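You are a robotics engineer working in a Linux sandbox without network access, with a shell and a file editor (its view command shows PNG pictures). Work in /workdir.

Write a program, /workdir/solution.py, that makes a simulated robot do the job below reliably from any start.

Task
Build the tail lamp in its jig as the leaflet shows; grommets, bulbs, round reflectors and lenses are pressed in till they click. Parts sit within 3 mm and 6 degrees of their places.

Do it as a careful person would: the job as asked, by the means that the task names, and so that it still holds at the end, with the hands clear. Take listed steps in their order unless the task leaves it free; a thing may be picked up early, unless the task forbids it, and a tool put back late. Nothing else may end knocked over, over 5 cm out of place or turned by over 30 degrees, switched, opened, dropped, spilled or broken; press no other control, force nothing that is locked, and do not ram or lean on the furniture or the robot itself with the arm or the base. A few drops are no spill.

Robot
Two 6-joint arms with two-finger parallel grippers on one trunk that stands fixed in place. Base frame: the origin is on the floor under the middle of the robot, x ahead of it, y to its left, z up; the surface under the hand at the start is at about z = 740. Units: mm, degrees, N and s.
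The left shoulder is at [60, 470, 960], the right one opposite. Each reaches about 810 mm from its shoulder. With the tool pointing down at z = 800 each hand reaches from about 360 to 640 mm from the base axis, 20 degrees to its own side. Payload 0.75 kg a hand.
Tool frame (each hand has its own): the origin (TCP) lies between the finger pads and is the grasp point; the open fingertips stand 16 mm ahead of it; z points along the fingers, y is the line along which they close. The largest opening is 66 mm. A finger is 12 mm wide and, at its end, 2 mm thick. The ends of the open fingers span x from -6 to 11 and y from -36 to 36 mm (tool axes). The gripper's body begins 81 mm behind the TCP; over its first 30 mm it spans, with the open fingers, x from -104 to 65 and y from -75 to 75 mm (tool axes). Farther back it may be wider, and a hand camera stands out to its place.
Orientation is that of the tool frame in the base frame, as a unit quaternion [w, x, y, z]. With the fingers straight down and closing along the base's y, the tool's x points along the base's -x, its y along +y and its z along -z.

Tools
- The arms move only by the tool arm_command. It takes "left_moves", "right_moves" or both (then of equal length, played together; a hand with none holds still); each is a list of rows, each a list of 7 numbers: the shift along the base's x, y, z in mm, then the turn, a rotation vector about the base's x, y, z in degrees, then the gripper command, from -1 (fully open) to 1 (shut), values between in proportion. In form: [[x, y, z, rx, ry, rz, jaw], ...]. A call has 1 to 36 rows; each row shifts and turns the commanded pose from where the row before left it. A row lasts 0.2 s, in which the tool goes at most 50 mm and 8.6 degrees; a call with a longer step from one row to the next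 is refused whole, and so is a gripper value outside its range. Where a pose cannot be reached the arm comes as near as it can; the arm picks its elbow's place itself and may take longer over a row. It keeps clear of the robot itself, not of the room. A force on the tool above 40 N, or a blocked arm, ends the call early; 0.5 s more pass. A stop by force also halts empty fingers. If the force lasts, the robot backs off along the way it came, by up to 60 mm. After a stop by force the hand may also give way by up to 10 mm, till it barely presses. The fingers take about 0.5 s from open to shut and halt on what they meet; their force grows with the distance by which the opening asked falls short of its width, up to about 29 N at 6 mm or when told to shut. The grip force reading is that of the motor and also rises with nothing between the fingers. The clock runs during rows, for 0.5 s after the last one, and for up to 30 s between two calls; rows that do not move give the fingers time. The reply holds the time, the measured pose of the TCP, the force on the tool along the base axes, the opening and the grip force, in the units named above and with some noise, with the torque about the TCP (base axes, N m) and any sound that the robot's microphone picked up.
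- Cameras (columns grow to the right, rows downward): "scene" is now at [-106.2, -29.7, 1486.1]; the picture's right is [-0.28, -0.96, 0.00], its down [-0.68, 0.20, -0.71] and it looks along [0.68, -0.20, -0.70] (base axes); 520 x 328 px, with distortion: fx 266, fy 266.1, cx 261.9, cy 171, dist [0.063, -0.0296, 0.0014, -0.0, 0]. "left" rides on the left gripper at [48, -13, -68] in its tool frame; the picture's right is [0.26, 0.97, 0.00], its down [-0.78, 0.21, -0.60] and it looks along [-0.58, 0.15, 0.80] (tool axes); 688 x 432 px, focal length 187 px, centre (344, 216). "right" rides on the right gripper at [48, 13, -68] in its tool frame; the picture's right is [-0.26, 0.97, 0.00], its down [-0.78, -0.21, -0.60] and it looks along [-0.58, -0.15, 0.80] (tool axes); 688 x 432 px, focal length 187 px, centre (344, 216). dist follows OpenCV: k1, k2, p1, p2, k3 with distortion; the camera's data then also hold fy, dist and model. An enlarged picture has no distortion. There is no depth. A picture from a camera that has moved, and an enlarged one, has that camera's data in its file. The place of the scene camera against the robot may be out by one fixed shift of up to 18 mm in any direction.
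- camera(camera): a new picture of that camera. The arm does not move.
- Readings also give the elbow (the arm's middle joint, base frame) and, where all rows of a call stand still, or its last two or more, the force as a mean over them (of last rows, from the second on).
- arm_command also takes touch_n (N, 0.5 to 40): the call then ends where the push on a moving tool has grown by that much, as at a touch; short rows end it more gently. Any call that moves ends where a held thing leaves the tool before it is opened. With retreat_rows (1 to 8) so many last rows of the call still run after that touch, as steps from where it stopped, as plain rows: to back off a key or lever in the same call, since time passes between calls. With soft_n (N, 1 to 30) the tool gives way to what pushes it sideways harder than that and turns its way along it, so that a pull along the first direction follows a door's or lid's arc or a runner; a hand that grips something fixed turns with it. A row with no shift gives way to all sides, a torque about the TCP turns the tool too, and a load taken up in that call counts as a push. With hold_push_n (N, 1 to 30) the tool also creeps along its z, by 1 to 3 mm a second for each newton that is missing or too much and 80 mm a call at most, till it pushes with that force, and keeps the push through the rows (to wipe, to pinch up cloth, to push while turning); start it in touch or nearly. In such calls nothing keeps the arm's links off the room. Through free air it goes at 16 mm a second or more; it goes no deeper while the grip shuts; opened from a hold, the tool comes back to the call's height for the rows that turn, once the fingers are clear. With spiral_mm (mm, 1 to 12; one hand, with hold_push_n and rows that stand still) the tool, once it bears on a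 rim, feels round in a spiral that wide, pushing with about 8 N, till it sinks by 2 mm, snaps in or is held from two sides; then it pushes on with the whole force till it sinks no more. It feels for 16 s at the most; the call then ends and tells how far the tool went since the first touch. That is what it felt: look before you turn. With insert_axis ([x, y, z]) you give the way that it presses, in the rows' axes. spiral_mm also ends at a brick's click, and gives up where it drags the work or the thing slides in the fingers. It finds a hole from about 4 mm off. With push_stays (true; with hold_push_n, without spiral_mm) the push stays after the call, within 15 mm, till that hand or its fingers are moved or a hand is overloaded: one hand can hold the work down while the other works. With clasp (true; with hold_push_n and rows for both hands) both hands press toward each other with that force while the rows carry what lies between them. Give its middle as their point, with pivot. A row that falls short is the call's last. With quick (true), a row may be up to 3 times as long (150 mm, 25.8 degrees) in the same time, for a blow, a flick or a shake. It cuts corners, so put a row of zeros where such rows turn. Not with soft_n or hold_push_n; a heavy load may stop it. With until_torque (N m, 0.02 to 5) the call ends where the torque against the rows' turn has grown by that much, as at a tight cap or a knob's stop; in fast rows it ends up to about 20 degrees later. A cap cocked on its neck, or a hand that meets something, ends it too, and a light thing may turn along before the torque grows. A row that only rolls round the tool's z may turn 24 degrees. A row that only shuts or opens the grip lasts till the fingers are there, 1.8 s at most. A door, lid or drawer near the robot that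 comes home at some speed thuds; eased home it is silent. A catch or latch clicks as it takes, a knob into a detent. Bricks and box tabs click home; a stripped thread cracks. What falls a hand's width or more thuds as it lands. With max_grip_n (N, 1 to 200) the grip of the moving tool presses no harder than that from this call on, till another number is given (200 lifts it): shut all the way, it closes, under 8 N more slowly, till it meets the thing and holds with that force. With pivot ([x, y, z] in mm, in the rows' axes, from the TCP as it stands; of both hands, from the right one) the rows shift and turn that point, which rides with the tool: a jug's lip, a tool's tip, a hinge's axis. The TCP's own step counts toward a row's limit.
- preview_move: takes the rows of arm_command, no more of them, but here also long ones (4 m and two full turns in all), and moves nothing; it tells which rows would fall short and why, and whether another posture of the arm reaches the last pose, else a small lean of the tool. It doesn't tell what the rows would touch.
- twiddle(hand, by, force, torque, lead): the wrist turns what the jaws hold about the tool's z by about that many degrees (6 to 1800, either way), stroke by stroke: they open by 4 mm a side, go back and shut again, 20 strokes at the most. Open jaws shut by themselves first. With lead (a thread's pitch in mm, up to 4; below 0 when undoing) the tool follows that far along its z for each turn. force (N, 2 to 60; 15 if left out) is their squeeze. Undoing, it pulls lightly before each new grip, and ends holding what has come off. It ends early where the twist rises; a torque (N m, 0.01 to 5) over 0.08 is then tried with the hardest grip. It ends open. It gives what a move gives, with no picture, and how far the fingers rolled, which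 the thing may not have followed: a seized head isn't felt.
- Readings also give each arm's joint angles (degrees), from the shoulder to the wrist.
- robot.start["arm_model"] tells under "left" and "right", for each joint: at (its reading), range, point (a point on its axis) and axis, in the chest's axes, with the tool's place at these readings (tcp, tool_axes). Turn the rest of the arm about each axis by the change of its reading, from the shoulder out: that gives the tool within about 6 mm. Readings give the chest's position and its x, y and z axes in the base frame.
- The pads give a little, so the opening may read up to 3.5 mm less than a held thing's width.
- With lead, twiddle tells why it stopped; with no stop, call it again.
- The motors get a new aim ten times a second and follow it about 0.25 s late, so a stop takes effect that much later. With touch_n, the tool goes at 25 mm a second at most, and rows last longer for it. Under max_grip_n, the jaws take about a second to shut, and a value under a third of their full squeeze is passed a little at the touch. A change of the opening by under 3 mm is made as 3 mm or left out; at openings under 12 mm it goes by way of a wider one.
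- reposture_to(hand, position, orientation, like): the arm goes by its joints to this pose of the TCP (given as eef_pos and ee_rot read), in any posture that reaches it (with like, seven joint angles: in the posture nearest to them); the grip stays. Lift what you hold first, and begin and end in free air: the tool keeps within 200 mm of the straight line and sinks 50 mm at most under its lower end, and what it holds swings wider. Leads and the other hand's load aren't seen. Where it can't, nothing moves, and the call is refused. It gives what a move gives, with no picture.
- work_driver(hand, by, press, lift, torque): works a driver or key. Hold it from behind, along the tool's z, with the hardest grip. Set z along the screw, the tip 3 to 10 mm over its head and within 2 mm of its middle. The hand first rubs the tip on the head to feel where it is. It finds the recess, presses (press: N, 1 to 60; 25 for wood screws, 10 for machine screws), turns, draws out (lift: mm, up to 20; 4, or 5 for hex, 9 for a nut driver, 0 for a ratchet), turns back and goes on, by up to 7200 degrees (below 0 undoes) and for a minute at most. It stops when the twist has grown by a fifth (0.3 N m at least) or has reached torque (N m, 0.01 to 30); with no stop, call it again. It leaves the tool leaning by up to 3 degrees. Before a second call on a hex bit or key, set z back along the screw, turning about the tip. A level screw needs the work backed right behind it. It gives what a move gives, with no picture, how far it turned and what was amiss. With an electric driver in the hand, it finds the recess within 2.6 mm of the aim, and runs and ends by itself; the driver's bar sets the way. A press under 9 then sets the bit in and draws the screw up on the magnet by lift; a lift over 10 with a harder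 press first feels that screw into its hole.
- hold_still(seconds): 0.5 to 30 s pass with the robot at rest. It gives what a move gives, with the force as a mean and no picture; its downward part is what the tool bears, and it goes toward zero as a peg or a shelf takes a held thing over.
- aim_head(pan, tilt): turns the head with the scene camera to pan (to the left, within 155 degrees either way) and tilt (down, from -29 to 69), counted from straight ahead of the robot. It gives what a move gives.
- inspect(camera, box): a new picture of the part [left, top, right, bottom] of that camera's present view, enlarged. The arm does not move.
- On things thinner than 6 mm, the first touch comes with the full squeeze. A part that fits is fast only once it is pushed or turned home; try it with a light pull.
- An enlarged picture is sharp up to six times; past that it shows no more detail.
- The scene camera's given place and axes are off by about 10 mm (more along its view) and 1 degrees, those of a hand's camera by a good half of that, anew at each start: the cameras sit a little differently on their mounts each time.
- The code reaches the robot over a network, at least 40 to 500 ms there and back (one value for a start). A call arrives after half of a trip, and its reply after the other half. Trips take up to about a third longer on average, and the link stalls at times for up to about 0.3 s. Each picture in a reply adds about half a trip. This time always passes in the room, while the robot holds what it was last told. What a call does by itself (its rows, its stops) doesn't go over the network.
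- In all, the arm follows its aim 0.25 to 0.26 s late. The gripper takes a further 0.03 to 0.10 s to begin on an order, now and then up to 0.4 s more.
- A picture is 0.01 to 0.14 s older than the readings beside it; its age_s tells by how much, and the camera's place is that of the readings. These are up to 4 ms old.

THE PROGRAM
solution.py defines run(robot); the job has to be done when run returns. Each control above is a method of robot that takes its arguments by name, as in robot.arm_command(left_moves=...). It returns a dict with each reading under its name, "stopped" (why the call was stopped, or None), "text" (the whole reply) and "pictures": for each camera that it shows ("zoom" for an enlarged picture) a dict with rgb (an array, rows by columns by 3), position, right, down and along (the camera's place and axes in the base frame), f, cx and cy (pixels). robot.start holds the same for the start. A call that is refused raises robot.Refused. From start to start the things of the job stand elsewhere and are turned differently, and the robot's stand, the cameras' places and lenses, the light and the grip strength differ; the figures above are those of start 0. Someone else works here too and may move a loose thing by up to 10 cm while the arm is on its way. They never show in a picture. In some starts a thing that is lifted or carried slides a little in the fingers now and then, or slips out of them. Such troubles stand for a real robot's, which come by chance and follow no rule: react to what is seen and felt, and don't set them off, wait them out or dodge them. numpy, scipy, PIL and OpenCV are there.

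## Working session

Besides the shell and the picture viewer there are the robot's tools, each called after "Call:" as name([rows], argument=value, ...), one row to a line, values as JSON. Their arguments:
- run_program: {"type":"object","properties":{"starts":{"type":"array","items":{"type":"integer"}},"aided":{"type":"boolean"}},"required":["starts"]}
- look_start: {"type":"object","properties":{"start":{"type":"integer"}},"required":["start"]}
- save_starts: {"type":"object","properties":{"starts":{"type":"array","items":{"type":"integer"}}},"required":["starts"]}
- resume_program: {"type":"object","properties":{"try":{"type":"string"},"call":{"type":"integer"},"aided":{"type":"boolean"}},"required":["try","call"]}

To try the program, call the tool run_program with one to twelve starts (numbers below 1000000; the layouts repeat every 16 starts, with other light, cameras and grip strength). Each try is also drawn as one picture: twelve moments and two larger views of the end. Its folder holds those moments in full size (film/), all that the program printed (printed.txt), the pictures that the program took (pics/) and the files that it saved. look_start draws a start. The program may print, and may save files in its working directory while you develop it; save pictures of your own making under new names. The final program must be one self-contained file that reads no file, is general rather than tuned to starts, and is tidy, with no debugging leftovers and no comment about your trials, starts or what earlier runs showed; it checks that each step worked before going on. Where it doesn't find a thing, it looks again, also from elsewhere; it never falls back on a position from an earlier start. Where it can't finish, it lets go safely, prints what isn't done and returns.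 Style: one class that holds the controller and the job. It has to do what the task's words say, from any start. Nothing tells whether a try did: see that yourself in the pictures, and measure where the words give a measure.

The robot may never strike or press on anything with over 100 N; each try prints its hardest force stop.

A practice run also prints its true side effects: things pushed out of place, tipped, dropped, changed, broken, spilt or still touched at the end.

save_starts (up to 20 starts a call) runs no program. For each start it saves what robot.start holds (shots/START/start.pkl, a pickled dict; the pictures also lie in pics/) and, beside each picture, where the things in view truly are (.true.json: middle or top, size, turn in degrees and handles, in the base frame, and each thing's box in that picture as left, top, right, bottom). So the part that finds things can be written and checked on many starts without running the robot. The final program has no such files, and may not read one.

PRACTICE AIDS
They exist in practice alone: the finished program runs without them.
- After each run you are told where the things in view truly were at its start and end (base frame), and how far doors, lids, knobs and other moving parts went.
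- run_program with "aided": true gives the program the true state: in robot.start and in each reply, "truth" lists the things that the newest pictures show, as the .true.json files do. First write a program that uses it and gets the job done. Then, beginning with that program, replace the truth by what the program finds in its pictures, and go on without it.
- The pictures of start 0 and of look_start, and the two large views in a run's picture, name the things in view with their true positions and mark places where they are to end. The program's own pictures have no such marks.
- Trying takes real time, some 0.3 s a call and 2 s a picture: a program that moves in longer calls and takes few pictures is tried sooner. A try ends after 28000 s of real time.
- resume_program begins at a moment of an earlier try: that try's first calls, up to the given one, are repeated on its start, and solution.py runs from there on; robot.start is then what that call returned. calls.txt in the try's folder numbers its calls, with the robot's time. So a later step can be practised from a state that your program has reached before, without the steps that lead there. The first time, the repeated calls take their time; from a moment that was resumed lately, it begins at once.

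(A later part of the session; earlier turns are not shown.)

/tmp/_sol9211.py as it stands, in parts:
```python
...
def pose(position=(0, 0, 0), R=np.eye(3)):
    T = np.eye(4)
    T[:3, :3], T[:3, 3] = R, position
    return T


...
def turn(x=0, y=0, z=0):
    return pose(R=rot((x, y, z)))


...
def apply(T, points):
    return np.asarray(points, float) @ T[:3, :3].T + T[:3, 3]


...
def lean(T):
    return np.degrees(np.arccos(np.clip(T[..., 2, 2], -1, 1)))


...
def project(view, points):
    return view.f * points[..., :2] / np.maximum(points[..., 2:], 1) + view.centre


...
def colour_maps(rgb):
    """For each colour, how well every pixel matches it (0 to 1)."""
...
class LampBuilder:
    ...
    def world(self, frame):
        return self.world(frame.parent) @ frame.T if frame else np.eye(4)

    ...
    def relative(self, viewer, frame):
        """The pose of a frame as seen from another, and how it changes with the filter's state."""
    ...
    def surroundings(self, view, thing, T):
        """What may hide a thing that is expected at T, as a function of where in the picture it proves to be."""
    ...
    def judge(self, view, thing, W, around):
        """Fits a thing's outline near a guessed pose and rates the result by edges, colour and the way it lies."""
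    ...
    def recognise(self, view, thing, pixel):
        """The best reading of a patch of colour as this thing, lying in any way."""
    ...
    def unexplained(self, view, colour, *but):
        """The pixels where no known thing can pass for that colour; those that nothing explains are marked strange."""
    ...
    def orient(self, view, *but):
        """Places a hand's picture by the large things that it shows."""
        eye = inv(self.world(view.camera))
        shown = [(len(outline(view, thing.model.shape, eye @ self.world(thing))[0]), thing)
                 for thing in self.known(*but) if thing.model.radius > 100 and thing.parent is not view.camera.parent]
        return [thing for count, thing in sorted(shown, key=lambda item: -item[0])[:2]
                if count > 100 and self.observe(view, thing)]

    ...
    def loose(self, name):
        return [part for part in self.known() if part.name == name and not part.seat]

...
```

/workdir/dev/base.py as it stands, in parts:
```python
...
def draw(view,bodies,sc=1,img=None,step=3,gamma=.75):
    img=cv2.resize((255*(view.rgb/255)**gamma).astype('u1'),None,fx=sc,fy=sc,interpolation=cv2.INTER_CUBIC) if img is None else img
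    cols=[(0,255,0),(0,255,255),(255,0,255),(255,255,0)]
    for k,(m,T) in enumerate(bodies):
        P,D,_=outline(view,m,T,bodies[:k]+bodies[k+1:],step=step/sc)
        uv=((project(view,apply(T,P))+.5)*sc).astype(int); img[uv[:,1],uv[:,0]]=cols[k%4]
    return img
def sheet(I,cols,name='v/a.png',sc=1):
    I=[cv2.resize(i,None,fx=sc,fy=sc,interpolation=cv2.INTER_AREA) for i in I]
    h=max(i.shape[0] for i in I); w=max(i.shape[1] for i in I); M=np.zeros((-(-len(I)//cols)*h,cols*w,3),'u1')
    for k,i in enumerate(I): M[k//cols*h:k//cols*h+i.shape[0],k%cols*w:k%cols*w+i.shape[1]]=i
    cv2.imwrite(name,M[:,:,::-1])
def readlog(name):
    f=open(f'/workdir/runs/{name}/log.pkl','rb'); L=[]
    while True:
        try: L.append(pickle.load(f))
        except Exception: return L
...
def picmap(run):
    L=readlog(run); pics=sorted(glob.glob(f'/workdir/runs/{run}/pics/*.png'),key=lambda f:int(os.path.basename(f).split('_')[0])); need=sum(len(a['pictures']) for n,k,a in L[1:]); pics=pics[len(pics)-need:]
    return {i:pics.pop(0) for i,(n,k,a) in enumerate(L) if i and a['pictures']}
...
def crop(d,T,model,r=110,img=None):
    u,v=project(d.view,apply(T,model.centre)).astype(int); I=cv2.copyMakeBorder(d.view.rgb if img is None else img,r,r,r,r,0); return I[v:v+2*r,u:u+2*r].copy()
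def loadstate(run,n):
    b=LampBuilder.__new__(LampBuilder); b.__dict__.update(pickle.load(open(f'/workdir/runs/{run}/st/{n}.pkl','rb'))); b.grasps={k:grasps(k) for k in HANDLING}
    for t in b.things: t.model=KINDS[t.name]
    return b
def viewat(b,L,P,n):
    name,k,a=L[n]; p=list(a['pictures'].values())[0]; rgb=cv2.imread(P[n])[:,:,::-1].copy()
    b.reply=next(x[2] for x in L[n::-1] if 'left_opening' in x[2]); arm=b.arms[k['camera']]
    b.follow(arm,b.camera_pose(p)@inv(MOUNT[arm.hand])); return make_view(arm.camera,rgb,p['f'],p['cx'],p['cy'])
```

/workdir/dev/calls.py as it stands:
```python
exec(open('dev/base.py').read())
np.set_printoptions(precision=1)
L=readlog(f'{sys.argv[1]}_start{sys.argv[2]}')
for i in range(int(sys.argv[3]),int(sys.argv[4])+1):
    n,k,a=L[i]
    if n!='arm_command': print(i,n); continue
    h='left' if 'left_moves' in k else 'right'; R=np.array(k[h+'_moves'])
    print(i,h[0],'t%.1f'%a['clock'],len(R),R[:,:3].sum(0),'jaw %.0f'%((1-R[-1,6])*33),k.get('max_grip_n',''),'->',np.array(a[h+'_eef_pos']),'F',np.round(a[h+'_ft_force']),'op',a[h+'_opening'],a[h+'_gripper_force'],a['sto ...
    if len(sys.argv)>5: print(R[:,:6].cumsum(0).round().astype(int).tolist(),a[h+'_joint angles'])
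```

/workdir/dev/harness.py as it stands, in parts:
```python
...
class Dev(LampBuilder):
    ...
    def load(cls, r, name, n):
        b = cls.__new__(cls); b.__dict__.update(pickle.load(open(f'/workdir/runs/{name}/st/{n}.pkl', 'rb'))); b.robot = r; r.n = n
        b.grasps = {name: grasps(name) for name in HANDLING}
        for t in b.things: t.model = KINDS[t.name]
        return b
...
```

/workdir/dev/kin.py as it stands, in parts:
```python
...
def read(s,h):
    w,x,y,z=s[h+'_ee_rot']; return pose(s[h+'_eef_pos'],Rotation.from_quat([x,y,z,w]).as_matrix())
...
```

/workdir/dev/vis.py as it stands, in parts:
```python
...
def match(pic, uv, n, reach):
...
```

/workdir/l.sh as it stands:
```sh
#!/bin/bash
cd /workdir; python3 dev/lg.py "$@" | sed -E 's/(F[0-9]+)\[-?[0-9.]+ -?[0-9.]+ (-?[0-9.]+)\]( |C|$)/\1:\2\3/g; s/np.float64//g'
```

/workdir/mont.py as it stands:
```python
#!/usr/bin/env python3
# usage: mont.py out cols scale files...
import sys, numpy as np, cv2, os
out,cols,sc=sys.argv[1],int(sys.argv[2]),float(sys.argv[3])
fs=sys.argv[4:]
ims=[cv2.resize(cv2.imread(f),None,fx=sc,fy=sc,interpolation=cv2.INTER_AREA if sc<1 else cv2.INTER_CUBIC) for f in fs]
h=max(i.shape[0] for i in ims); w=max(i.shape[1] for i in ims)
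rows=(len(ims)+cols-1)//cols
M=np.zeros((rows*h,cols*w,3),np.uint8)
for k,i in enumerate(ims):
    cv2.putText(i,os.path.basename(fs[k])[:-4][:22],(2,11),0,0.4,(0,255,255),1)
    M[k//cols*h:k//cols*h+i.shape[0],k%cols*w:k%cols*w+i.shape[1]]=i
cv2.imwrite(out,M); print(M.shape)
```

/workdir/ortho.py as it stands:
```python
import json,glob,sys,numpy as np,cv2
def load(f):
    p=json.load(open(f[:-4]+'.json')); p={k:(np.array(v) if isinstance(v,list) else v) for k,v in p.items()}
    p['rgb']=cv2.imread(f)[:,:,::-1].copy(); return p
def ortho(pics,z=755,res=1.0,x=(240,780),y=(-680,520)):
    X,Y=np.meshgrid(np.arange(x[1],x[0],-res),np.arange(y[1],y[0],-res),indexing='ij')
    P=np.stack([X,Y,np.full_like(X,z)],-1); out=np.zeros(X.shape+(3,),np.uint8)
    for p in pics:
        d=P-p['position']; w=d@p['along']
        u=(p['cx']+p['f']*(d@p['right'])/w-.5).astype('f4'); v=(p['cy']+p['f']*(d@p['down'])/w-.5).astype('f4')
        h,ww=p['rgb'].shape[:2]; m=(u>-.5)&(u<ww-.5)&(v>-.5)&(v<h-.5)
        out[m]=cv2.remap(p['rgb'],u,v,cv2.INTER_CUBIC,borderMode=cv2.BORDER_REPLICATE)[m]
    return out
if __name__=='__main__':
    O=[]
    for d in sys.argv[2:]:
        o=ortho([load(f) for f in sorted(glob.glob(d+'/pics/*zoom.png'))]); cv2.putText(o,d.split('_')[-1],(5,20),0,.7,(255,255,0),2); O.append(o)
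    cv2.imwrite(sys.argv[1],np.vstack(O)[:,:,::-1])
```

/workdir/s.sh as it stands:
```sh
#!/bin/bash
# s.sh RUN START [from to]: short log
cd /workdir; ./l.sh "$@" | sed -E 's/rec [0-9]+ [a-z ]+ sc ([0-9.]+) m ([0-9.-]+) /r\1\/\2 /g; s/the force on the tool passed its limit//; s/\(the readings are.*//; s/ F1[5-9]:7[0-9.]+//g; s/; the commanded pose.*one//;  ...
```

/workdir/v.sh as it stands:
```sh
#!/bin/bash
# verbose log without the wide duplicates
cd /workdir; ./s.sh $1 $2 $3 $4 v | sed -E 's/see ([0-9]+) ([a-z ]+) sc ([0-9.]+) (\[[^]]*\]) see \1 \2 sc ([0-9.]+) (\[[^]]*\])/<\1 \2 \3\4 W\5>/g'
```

```bash
cd /workdir && cat > dev/tr.py <<'EOF'
import sys,pickle
f=open('/workdir/runs/%s_start%s/log.pkl'%tuple(sys.argv[1:3]),'rb'); a,b=map(int,sys.argv[3:5]); last=None
for n in range(b+1):
    name,k,r=pickle.load(f)
    if n>=a and r.get('truth') and name in('inspect','camera'):
        s=' '.join('%s%s y%d t%s'%(t['name'].split()[-1][:4],[int(x) for x in t['centre']],t['yaw'],t.get('tilt')) for t in r['truth'] if any(w in t['name'] for w in sys.argv[5:]))
        if s and s!=last: print(n,s.replace(', ',' ')); last=s
EOF
python3 dev/tr.py 027 34 710 860 jig housing 'red lens'; python3 dev/calls.py 027 34 720 730;  D=runs/027_start34/o; python3 mont.py /tmp/m.png 2 1 $D/0717_housing.jpg $D/0726_housing.jpg $D/0738_housing.jpg $D/0775_housing.jpg
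```

```text
714 jig[376 -72 756] y-4 t0 hous[375 -71 777] y-4 t0 lens[372 -61 832] y-4 t1
717 jig[376 -72 756] y-4 t0 hous[375 -71 777] y-4 t0 lens[376 -61 815] y-4 t1
726 jig[376 -72 756] y-4 t0 hous[375 -71 777] y-4 t0 lens[376 -60 805] y-4 t1
736 jig[376 -72 756] y-4 t0 hous[375 -72 777] y-5 t0 lens[376 -62 805] y-5 t0
738 jig[376 -72 756] y-4 t0 hous[375 -72 777] y-5 t0 lens[379 -64 813] y-6 t1
757 jig[376 -72 756] y-4 t0 hous[375 -72 777] y-5 t0 lens[379 -65 812] y-6 t2
775 jig[376 -72 756] y-4 t0 hous[375 -72 777] y-5 t0 lens[382 -63 813] y-5 t1
795 jig[376 -72 756] y-4 t0 hous[375 -72 777] y-5 t0 lens[383 -65 811] y-5 t1
807 jig[376 -72 756] y-4 t0 hous[375 -72 777] y-5 t0 lens[465 210 783] y0 t1
816 jig[376 -72 756] y-4 t0 hous[375 -72 777] y-5 t0 lens[464 207 767] y0 t0
836 jig[376 -72 756] y-4 t0 hous[375 -72 777] y-5 t0 lens[378 -68 834] y-6 t1
839 jig[376 -72 756] y-4 t0 hous[375 -72 777] y-5 t0 lens[374 -61 814] y-5 t1
849 jig[376 -72 756] y-4 t0 hous[375 -72 777] y-4 t0 lens[376 -62 806] y-4 t0
853 jig[376 -72 756] y-4 t0 hous[375 -72 777] y-4 t0 lens[376 -62 804] y-4 t0
720 l t1108.4 2 [-2.3 -1.2 -0.6] jaw 0  -> [377.5 -58.8 827.7] F [-3.  5.  1.] op 55.1 32.5  
721 l t1109.8 4 [ 0.5  0.7 -7.9] jaw 0  -> [377.4 -59.7 824.2] F [0. 0. 1.] op 55.1 33.0  
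722 l t1111.2 4 [-4.7  1.  -4.9] jaw 0  -> [376.1 -58.5 820.1] F [-3.  6.  1.] op 55.1 33.4  
723 l t1112.6 4 [ -7.6   2.1 -15.4] jaw 0  -> [375.8 -58.5 818.9] F [ 2.  0. 10.] op 55.1 32.3  
724 l t1114.0 4 [-3.7 -1.1 -2.4] jaw 0  -> [375.9 -58.5 819. ] F [ 3. -3. 13.] op 55.1 33.3  
725 l t1115.0 2 [14.4 -2.4 27.1] jaw 0  -> [375.9 -57.7 820. ] F [ 4. -9.  1.] op 55.1 33.0  
726 inspect
727 l t1116.9 2 [ 7.2 -0.5  1.7] jaw 0  -> [380.6 -57.7 824.9] F [-4.  9.  1.] op 55.1 33.2  
728 l t1117.9 2 [-4.4 -3.7  0.4] jaw 0  -> [380.8 -59.5 825.4] F [-2.  6.  0.] op 55.1 32.9  
729 l t1118.9 2 [ 0.1 -0.2 -0.4] jaw 0  -> [380.6 -60.3 825. ] F [-4.  9. -0.] op 55.1 33.0  
730 l t1120.3 4 [ 1.6  1.5 -7.9] jaw 0  -> [381.6 -60.7 824.5] F [-2.  2.  8.] op 55.1 32.8  
(864, 1376, 3)
```

View /tmp/m.png

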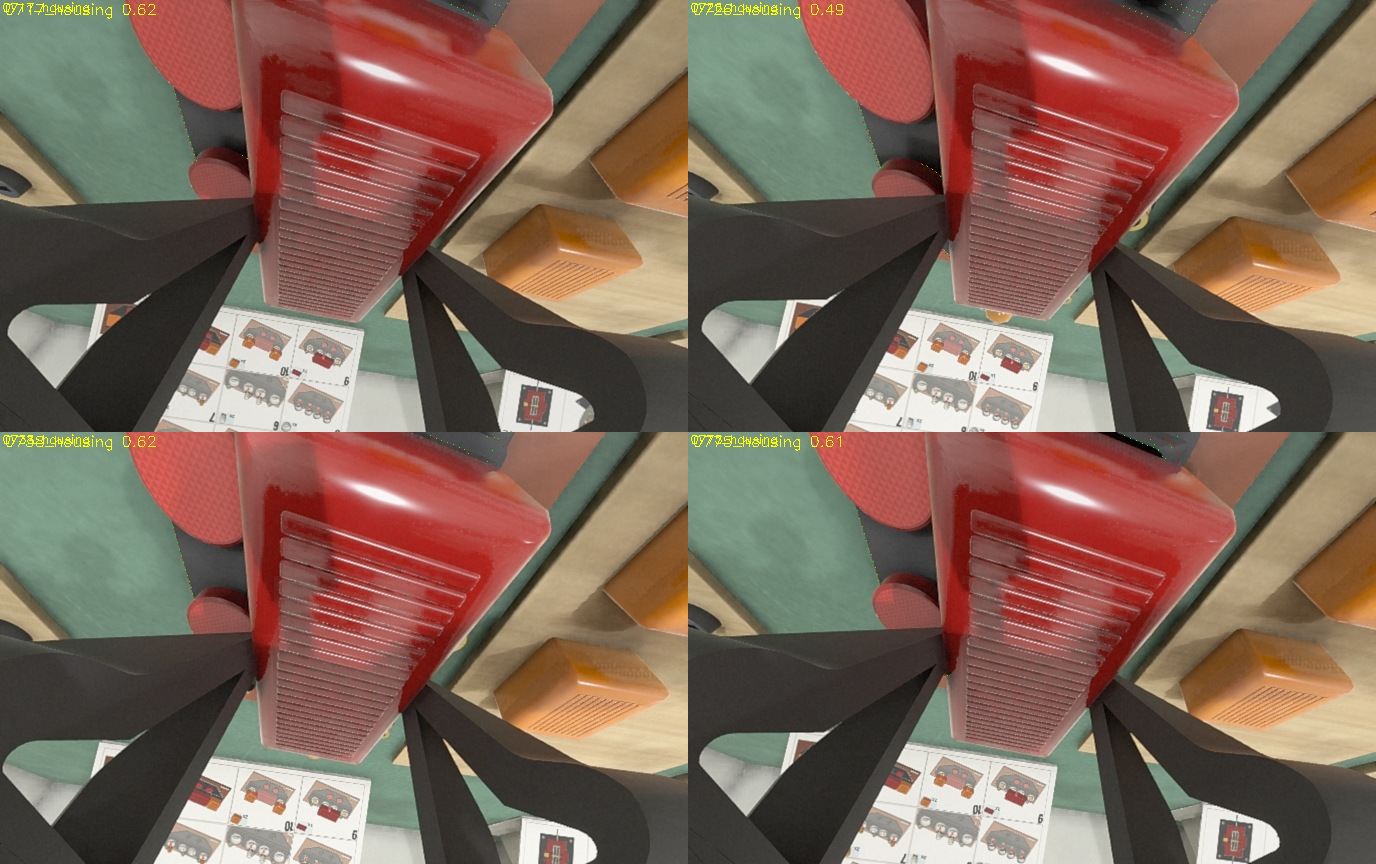

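```bash
cd /workdir && ./v.sh 027 41 318 345 | cut -c1-900; python3 dev/tr.py 027 41 318 380 collar grommet | cut -c1-250; echo; ./v.sh 027 41 140 165 | cut -c1-400;  ./s.sh 027 38 150 290 | cut -c1-330
```

```text
 grip 318 11.7 31.2 <321 collar 0.74[0.2 0.4 2 -0.6 0.1 -3.8] W0.74> <321 housing 0.77[0 0.3 -0.2 0.1 0.1 0] W0.78> inhand 321 [0 0 1.3 -0.6 0.1 0.1] set 323 2 [1 0.8 3.6] <324 collar 0.71[0.5 0.8 1.1 -0.2 0.1 -0.5] W0.70> <324 housing 0.80[0.1 0 0.4 0.1 0.2 0] W0.80> inhand 324 [0.1 0.2 0.3 -0.2 0.1 0] set 327 3 [0 0.1 0.6]
hover 327 [0 0.1 17.6] F0[1.3 1.7 16.4]0.4[1 1 1]11.7 F4[-0.3 0.5 13.7]0.1[3 5 2]11.7 F7[-2.4 -2.1 7.2]0.9[1 2 4]11.7 F10[-2.4 -2.1 6.7]0.9[5 7 4]11.7 F14[-2.3 -2.6 6.3]0.9[1 4 7]11.7
!! 333 None pop <334 collar 0.59[-1.4 -3.4 1.3 -10.5 4.4 -1.8] W0.63> NIS24 <334 housing 0.79[0 -0.3 -0.3 -0.1 -0.1 -0.3] W0.79> inhand 334 [-0.3 -0.8 0 -8.4 3.4 0] <338 housing 0.75[-0.1 0.5 0.8 0.1 0.2 -0.1] W0.76> <338 collar 0.63[0.4 0.6 6.2 6.7 -4.1 -1.1] W0.62> NIS17
PRESS 338 [0.5 0.7 4] 4.1 see 341 housing sc 0.73 [-0.1 -0.1 0.1 -0.1 0.2 -0.1] set 345 4 [-0.5 -1.6 -1.2]
321 coll[403 29 775] y25 t0 coll[493 19 816] y152 t0
324 coll[403 29 775] y25 t0 coll[495 18 798] y152 t0
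334 coll[403 29 775] y24 t0 coll[493 16 781] y158 t11
338 coll[403 29 775] y24 t0 coll[493 17 781] y158 t7
349 coll[403 29 775] y24 t0 coll[494 18 775] y162 t0

 F22[310.9 41.7 783.1]0.0[-2 -4 21]12.9C slant 4 right <143 housing 0.67[-0.1 0 -0.1 0 0 0] W0.67> <143 grommet 0.66[0.1 0.2 -0.3 0.1 -0.3 1.4] W0.69> DONE grommet tries 1 C t=241 [0 0 0] ?
@143 EXAM grommet [447 -353 757] lean 0 cost 0.0 right see 145 bulb tray sc 0.65 [-1.1 0.3 0.5 0 -0.3 0.3] r0.15/-0.13 lean 94 moved [3.5 0.2 3.3] see 147 bulb tray sc 0.57 [-0.3 2.4 1 0.6 0.3 0.1] r0.05/-0.25 lean 1 moved [-6.1 -1.3 -0.1] see 149 bulb tray sc 0.64 [0.5 -0.2 -1.2 0 -0.5 -0.2] r0.21/-0.07 lean 43 moved [16.9 1.1 2]
SETBACK 149 the grommet is not where it was seen
@159 EXAM grommet [445 -452 757] lean 1 cost 0.0 right see 161 bulb tray sc 0.62 [0.4 2.1 2.7 0.9 0.5 -0.1] r0.79/1.07 lean 0 moved [0.2 0.4 0]
TAKE grommet right w22 cost 0.0 gtilt 15 slant 15 seat [0 48] <163 grommet 0.86[-0.1 0.6 -1.2 0.8 0.7 1.8] W0.86> set 164 1 [-0.1 -1.6 -1.2]
 grip 150 18.1 15.4
hover 157 [0.6 -0.6 10.2] F0:4.1 F4:1.8 F7:1.5
PRESS 166 [0.1 0.1 0.9] 0.1 F4:783.4 F10:783.4 F22:782.3C slant 0 right DONE grommet tries 1 C t=290 [0 0 0] e[-3.9 -99.2 0] tilt 0/0
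@180 EXAM grommet [247 -343 748] lean 0 cost 1.6 right r0.54/0.33 lean 179 moved [3.3 -2.5 0.2] NIS17 e[-150.5 -324.1 -21.7] tilt 1/0
TAKE grommet right w22 cost 1.4 gtilt 23 slant 23 seat [-92 48] NIS18 grip 189 12.2 14.7
SETBACK 189 the fingers did not close on the grommet
@201 EXAM grommet [248 -340 748] lean 1 cost 1.7 right r0.56/0.37 lean 179 moved [3 -2.1 0] r0.62/0.60 lean 1 moved [2.8 -1.6 0] e[-153 -316.6 -20.8] tilt 180/0
TAKE grommet right w22 cost 13.5 gtilt 142 slant 37 seat [-92 48] stop (([492., -12., 751]), 90) grip 215 18.6 14.3 F2:752C
@224 EXAM grommet [494 -4 754] lean 90 cost 5.4 left r0.61/0.62 lean 91 moved [1.4 -2.4 -3.1] r0.61/0.67 lean 90 moved [0.3 -0.1 -0.1] e[91.6 19.2 -17.8] tilt 91/0
TAKE grommet left w22 cost 5.5 gtilt 68 slant 24 seat [-92 48] stop (([516., 323., 756]), 65) grip 238 18.1 15.3 F2:760C
@246 EXAM grommet [515 317 759] lean 65 cost 1.2 left r0.61/0.79 lean 66 moved [0.8 0.6 0.1] r0.65/0.84 lean 65 moved [-1.2 -0.2 0] e[110.9 342.7 -10.1] tilt 66/0
TAKE grommet left w22 cost 1.2 gtilt 30 slant 36 seat [-92 48] grip 256 18.1 14.3
hover 262 [-0.5 -0.1 9.2] F0:6.6 F4:5.5 F7:1.6
PRESS 271 [0.2 -0.2 1.1] 0.0 F4:782.7 F10:782.7 F22:782.4 F26:781.4C slant 1 left DONE grommet tries 1 C t=475 [0 0 0] e[-9.4 84.6 0.1] tilt 0/0
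@285 EXAM collar [497 -355 761] lean 1 cost -0.0 right r0.61/0.78 lean 0 moved [-1 0.3 0.3] e[-10.2 -7.6 0] tilt 0/0
TAKE collar right w13 cost -0.0 gtilt 7 slant 7 seat [0 48]
```

```bash
cd /workdir && python3 dev/calls.py 027 41 327 350; python3 - <<'EOF'
exec(open('dev/base.py').read())
L=readlog('027_start41'); print([l for l in L[333][2]['text'].split('\n') if 'heard' in l or 'pop' in l])
EOF
D=runs/027_start38/o; ls $D | grep -E '^0(18|20).*grommet' | tr '\n' ' '; python3 mont.py /tmp/m.png 3 0.8 $(ls $D/018?_Rgrommet.jpg $D/018?_grommet.jpg $D/020?_Rgrommet.jpg $D/020?_grommet.jpg)
```

```text
327 r t498.3 2 [ 3.   0.6 14.8] jaw 0  -> [496.8  14.3 813.8] F [ 4.  5. -0.] op 11.7 31.5  
328 r t499.7 4 [ -2.6  -0.3 -17.3] jaw 0  -> [498.   15.5 812.6] F [1. 1. 1.] op 11.7 30.5  
329 r t501.1 4 [-1.5 -3.7 -1.7] jaw 0  -> [496.5  14.5 809.9] F [3. 5. 2.] op 11.7 31.1  
330 r t502.4 4 [ -1.8  -5.1 -17.2] jaw 0  -> [494.7  12.4 803.5] F [1. 2. 4.] op 11.7 30.5  
331 r t503.8 4 [-0.7 -1.5  2.6] jaw 0  -> [494.7  12.4 803. ] F [5. 7. 4.] op 11.7 31.2  
332 r t505.1 4 [-2.6 -3.9 -9.7] jaw 0  -> [494.3  11.9 802.5] F [1. 4. 7.] op 11.7 30.9  
333 r t506.1 2 [ 5.7 14.  27.4] jaw 0  -> [494.1  11.8 802.6] F [-1.  0.  1.] op 11.7 31.3  pop
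334 inspect
335 r t507.6 2 [ 1.1 -0.7 -1.8] jaw 0  -> [494.1  11.8 802.7] F [2. 2. 0.] op 11.7 31.0  
336 r t508.8 3 [0. 0. 0.] jaw 19 200 -> [494.2  11.9 802.8] F [ 1.  2. -0.] op 18.6 0.2  snap
337 r t510.1 4 [-0.2  1.8 42.6] jaw 19  -> [494.7  12.  829.4] F [ 2.  1. -2.] op 18.6 0.1  
338 inspect
339 r t511.9 3 [  0.1  -2.1 -31.2] jaw 7  -> [497.9  11.7 814.7] F [2. 2. 0.] op 7.2 0.1  
340 r t513.0 3 [0. 0. 0.] jaw 7 200 -> [497.8  11.7 814.7] F [1. 1. 0.] op 7.2 0.0  
341 inspect
342 r t514.3 2 [0.  3.9 4.8] jaw 7  -> [498.5  14.1 815.8] F [ 5.  5. -0.] op 7.2 0.1  
343 r t515.2 2 [ 0.1 -2.7 -9.9] jaw 7  -> [499.1  13.6 814.4] F [-0. -0.  1.] op 7.2 0.1  
344 r t516.2 2 [-0.6  0.9  2.5] jaw 7  -> [498.6  14.4 813.6] F [3. 3. 0.] op 7.2 0.0  
345 r t517.1 2 [-0.8 -1.7 -3.9] jaw 7  -> [497.2  11.7 810.9] F [-3. -4.  2.] op 7.2 0.5  
346 r t518.5 4 [ -3.9  -3.  -20.5] jaw 7  -> [496.6  11.6 805.4] F [-1. -2.  7.] op 7.2 0.1  
347 r t519.5 2 [ 5.7  3.3 18.3] jaw 7  -> [497.1  12.1 805.7] F [-3. -3.  1.] op 7.2 0.2  
348 r t520.6 3 [ 1.7  1.9 36. ] jaw 7  -> [496.3  12.2 826.2] F [ 0. -0. -3.] op 7.2 0.0  
349 inspect
350 r t527.1 24 [  79.9 -402.6  -24. ] jaw 66  -> [ 579.1 -385.3  831.1] F [ 1. -1.  2.] op 66.0 0.0  
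['heard: pop']
0180_grommet.jpg 0180_grommetW.jpg 0182_Rgrommet.jpg 0184_grommet.jpg 0184_grommetW.jpg 0203_Rgrommet.jpg 0205_Rgrommet.jpg 0205_grommet.jpg 0205_grommetW.jpg 0208_grommet.jpg 0208_grommetW.jpg (1038, 1650, 3)
```

View /tmp/m.png

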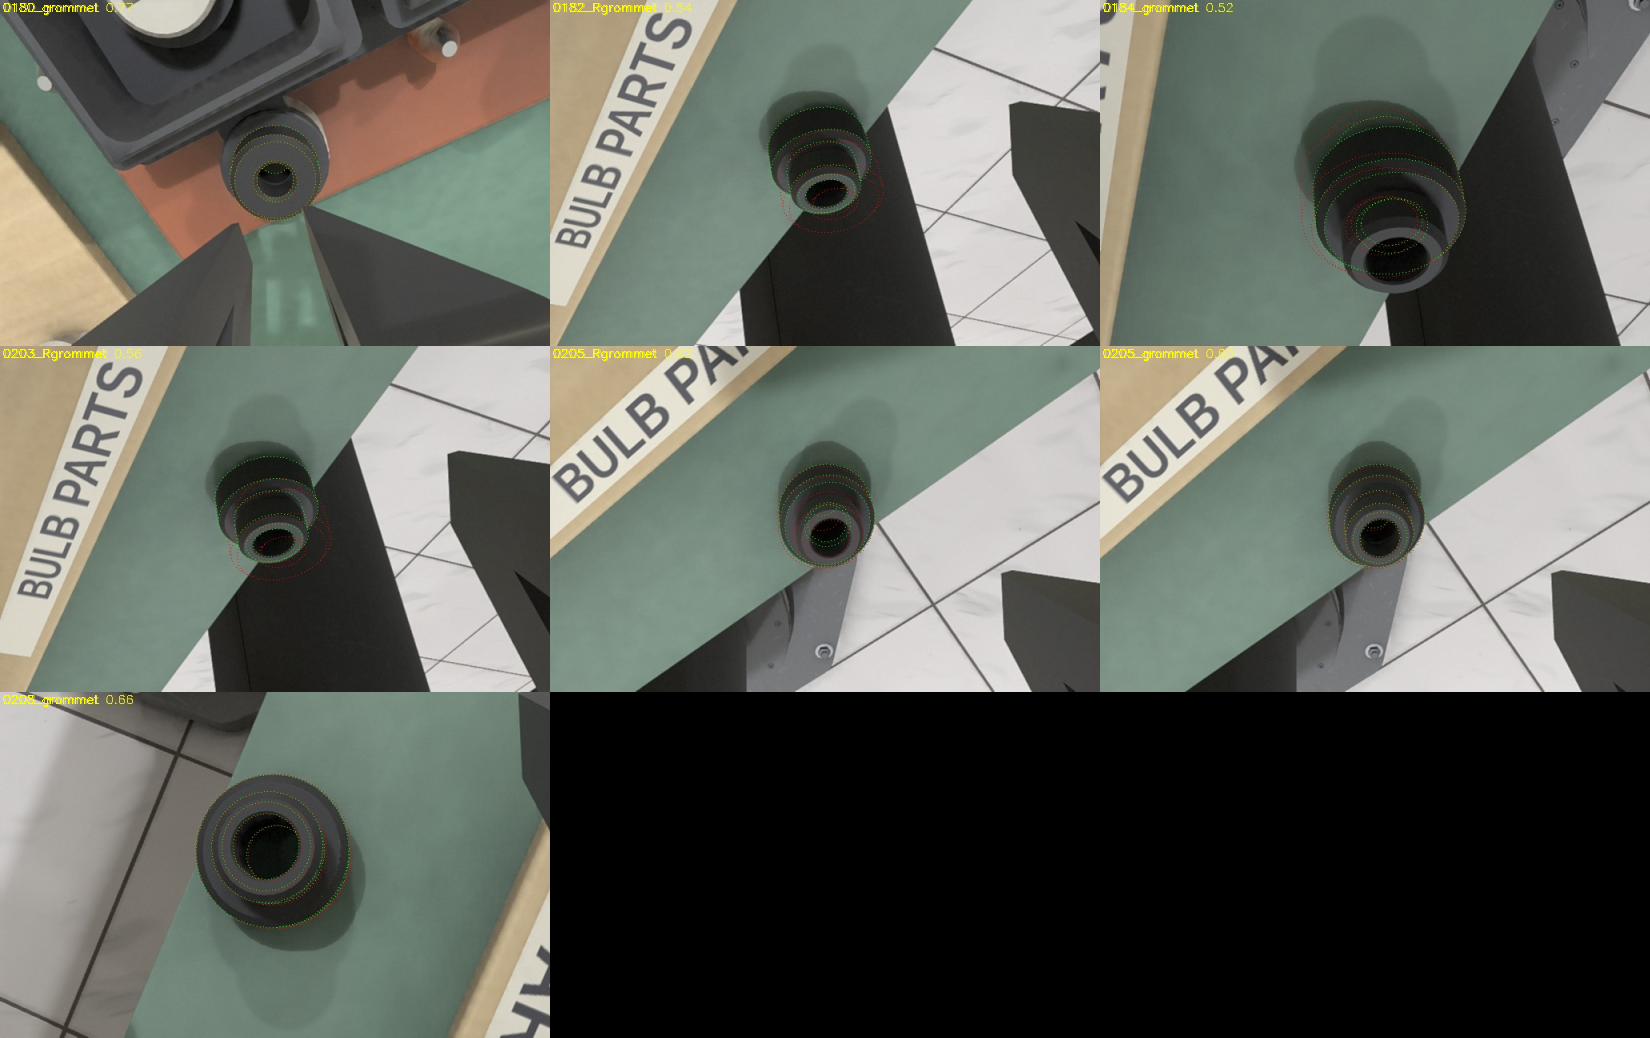

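```bash
cd /workdir && cat > dev/t26.py <<'EOF'
exec(open('dev/base.py').read())
run='027_start38'; L=readlog(run); P=picmap(run); I=[]
for st,n in ((180,182),(201,203),(201,205)):
    b=loadstate(run,st); part=b.loose('grommet')[0]; view=viewat(b,L,P,n); b.orient(view,part); view.colours=colour_maps(view.rgb); T=b.relative(view.camera,part)[0]; b.unexplained(view,'dark',part)
    f=b.recognise(view,part,project(view,apply(T,part.model.centre))); ar=b.surroundings(view,part,T)
    c=apply(f.world,part.model.centre)
    for g in (f,b.judge(view,part,b.world(part),ar),b.judge(view,part,pose(c)@turn(x=180)@pose(-part.model.centre),ar)):
        E=b.world(view.camera)@g.T
        print(n,'lean %.0f sc %.2f len %.1f col %.2f spill %.2f m %.2f'%(lean(g.world),g.score,np.sqrt(g.length/(view.f/g.T[2,3])/part.model.radius/8),g.colour,g.spill,g.merit),apply(E,part.model.centre),apply(g.world,part.model.centre))
        I.append(crop(Record(view=view),g.T,part.model,100,draw(view,[(part.model.shape,g.T)],gamma=.6)))
sheet(I,9)
EOF
python3 dev/t26.py
```

```text
182 lean 179 sc 0.54 len 1.4 col 0.82 spill 0.40 m 0.33 [ 249.8  -345.13  748.03] [ 249.9  -345.27  748.18]
182 lean 1 sc 0.51 len 1.4 col 0.75 spill 0.36 m 0.33 [ 248.96 -344.14  739.92] [ 254.23 -350.88  748.06]
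182 lean 180 sc 0.55 len 1.4 col 0.81 spill 0.40 m 0.34 [ 249.62 -344.87  747.64] [ 249.92 -345.25  748.07]
203 lean 179 sc 0.57 len 1.4 col 0.84 spill 0.37 m 0.39 [ 250.89 -342.67  748.32] [ 250.82 -342.58  748.22]
203 lean 1 sc 0.51 len 1.4 col 0.74 spill 0.34 m 0.35 [ 249.97 -341.38  740.  ] [ 254.91 -348.26  748.09]
203 lean 179 sc 0.57 len 1.4 col 0.83 spill 0.37 m 0.38 [ 250.85 -342.6   748.25] [ 250.85 -342.59  748.24]
205 lean 0 sc 0.62 len 1.5 col 0.88 spill 0.31 m 0.60 [ 250.39 -342.59  739.62] [ 253.74 -343.99  748.03]
205 lean 1 sc 0.62 len 1.5 col 0.88 spill 0.31 m 0.61 [ 250.29 -342.6   739.49] [ 253.71 -344.03  748.07]
205 lean 179 sc 0.60 len 1.5 col 0.91 spill 0.31 m 0.51 [ 250.47 -342.62  746.63] [ 251.08 -342.87  748.09]
```

View /workdir/v/a.png

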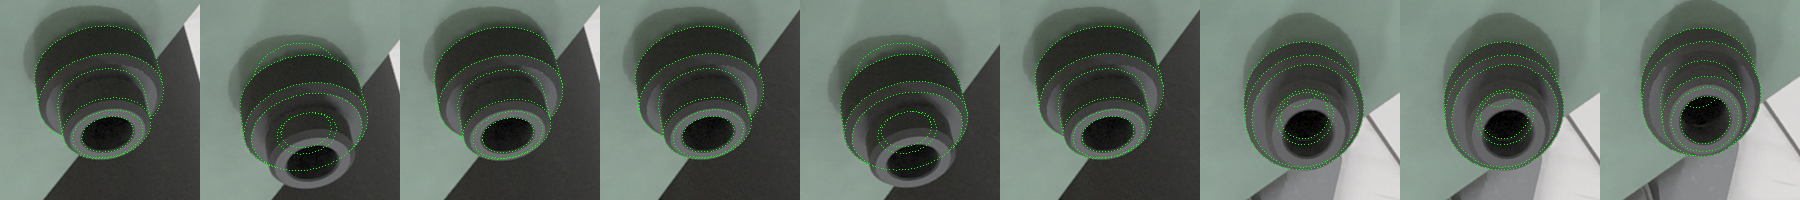

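```bash
cd /workdir && cat > dev/t27.py <<'EOF'
import glob,re,sys,numpy as np
name=sys.argv[2]
for f in sorted(glob.glob('runs/%s_*/dbg.txt'%sys.argv[1])):
    on=False;o=[]
    for l in open(f):
        if l.startswith('TAKE'): on=name in l; 
        if not on: continue
        m=re.match(r'\s+F(\d+) \d+ \[(.*?)\]',l)
        if m:
            d=np.array(m[2].split(),float)
            if d[2]<100: o.append(('\b;' if m[1]=='0' else '')+'%.0f'%d[2]+('(%.0f)'%np.hypot(*d[:2]) if np.hypot(*d[:2])>1.5 else '')+'C'*l.strip().endswith('C'))
        if l.startswith('PRESS'): o.append('P')
        if l.startswith('DONE'): o.append('|'); on=False
    print(f[14:16],' '.join(o).replace(' \b','').replace('\b',''))
EOF
python3 dev/t27.py '02[67]' collar
```

```text
32 ;15(3) 14(3) 14(2);14 10 4 0(2) 0(2) |;14 9 5 1 1 |;15(2) 10 2(2) 1 |
33 ;14 11 5 2 1 |;14(2) 10 4 0 -0 |;14 11 7(2) 4(3) |
35 ;16(2) 16 16(2);16(2) 16(2) 16(2);15 14 9(2) 6(2) 2 |;15(3) 15(2) 15(2);14 9 4(2) 1 1 |;12 10 6(2) 5(2) 4(3) |
36 ;14(2) 8 1 1 1 |;13 12(2) 7(3) 6(3) 4(2) |;15(2) 9 5 1 1 |
37 ;13 11 7 4 2 |;12 9 5 1 1 |;14(2) 10 5 1 1 |
42 ;14 11 8 3 1 |;15(3) 14 10 7(2) 4(2) |;14 13 13;13 11 8 6(3) P |
43 ;14 8(2) 1(2) 1(2) 1(2) |;15(3) 15(3) 15(2);15(2) 15(2) 14(2);15(2) 15(2) 15(2);14 13 11 7 1 |;12 8 3(2) 1(2) 1(2) |
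47 ;14(2) 12 8 5 1 |;15(3) 11 7 2 1 P |;12 9 5 3 |
34 ;15 15 15;15 14 9(2) 5(2) 1(2) |;12 10 6 2 2 |;12 6(2) 1(2) 1(2) 1(2) P |
38 ;13 9 2(2) 1(2) 1(2) P |;9 2 1 1 1 |;13 10 7 4(2) 4(2) |
39 ;15 10 4(2) 1 1 |;14 14 8 1 1 |;15(2) 15(2) 8 3 2 |
40 ;14 14 8 6 1(2) |;15 15 15;15 15 15;15(3) 15(3) 15(3);14 12(2) 8(2) 3(2) 1 P |;15(2) 14 14;15(3) 14 14;15 15 15;14(2) 10(3) 8(2) 6(2) 4 |
41 ;15 15 8 7 2 |;14 12 7(2) 6(2) 6(2) P |;16(2) 14 7(3) 7(3) 6(3) P |
44 ;14(2) 12 5 4(2) 1(2) |;13 10 6 2 0 |;11 8 3 1 |
45 ;11 6 1 1 1 |;12 8 2 1 1 P |;14(2) 12 8 3 1 |
46 ;14(2) 11 6 1 0 |;14 10 5 1 1 |;10 4 1 1 1 |
```

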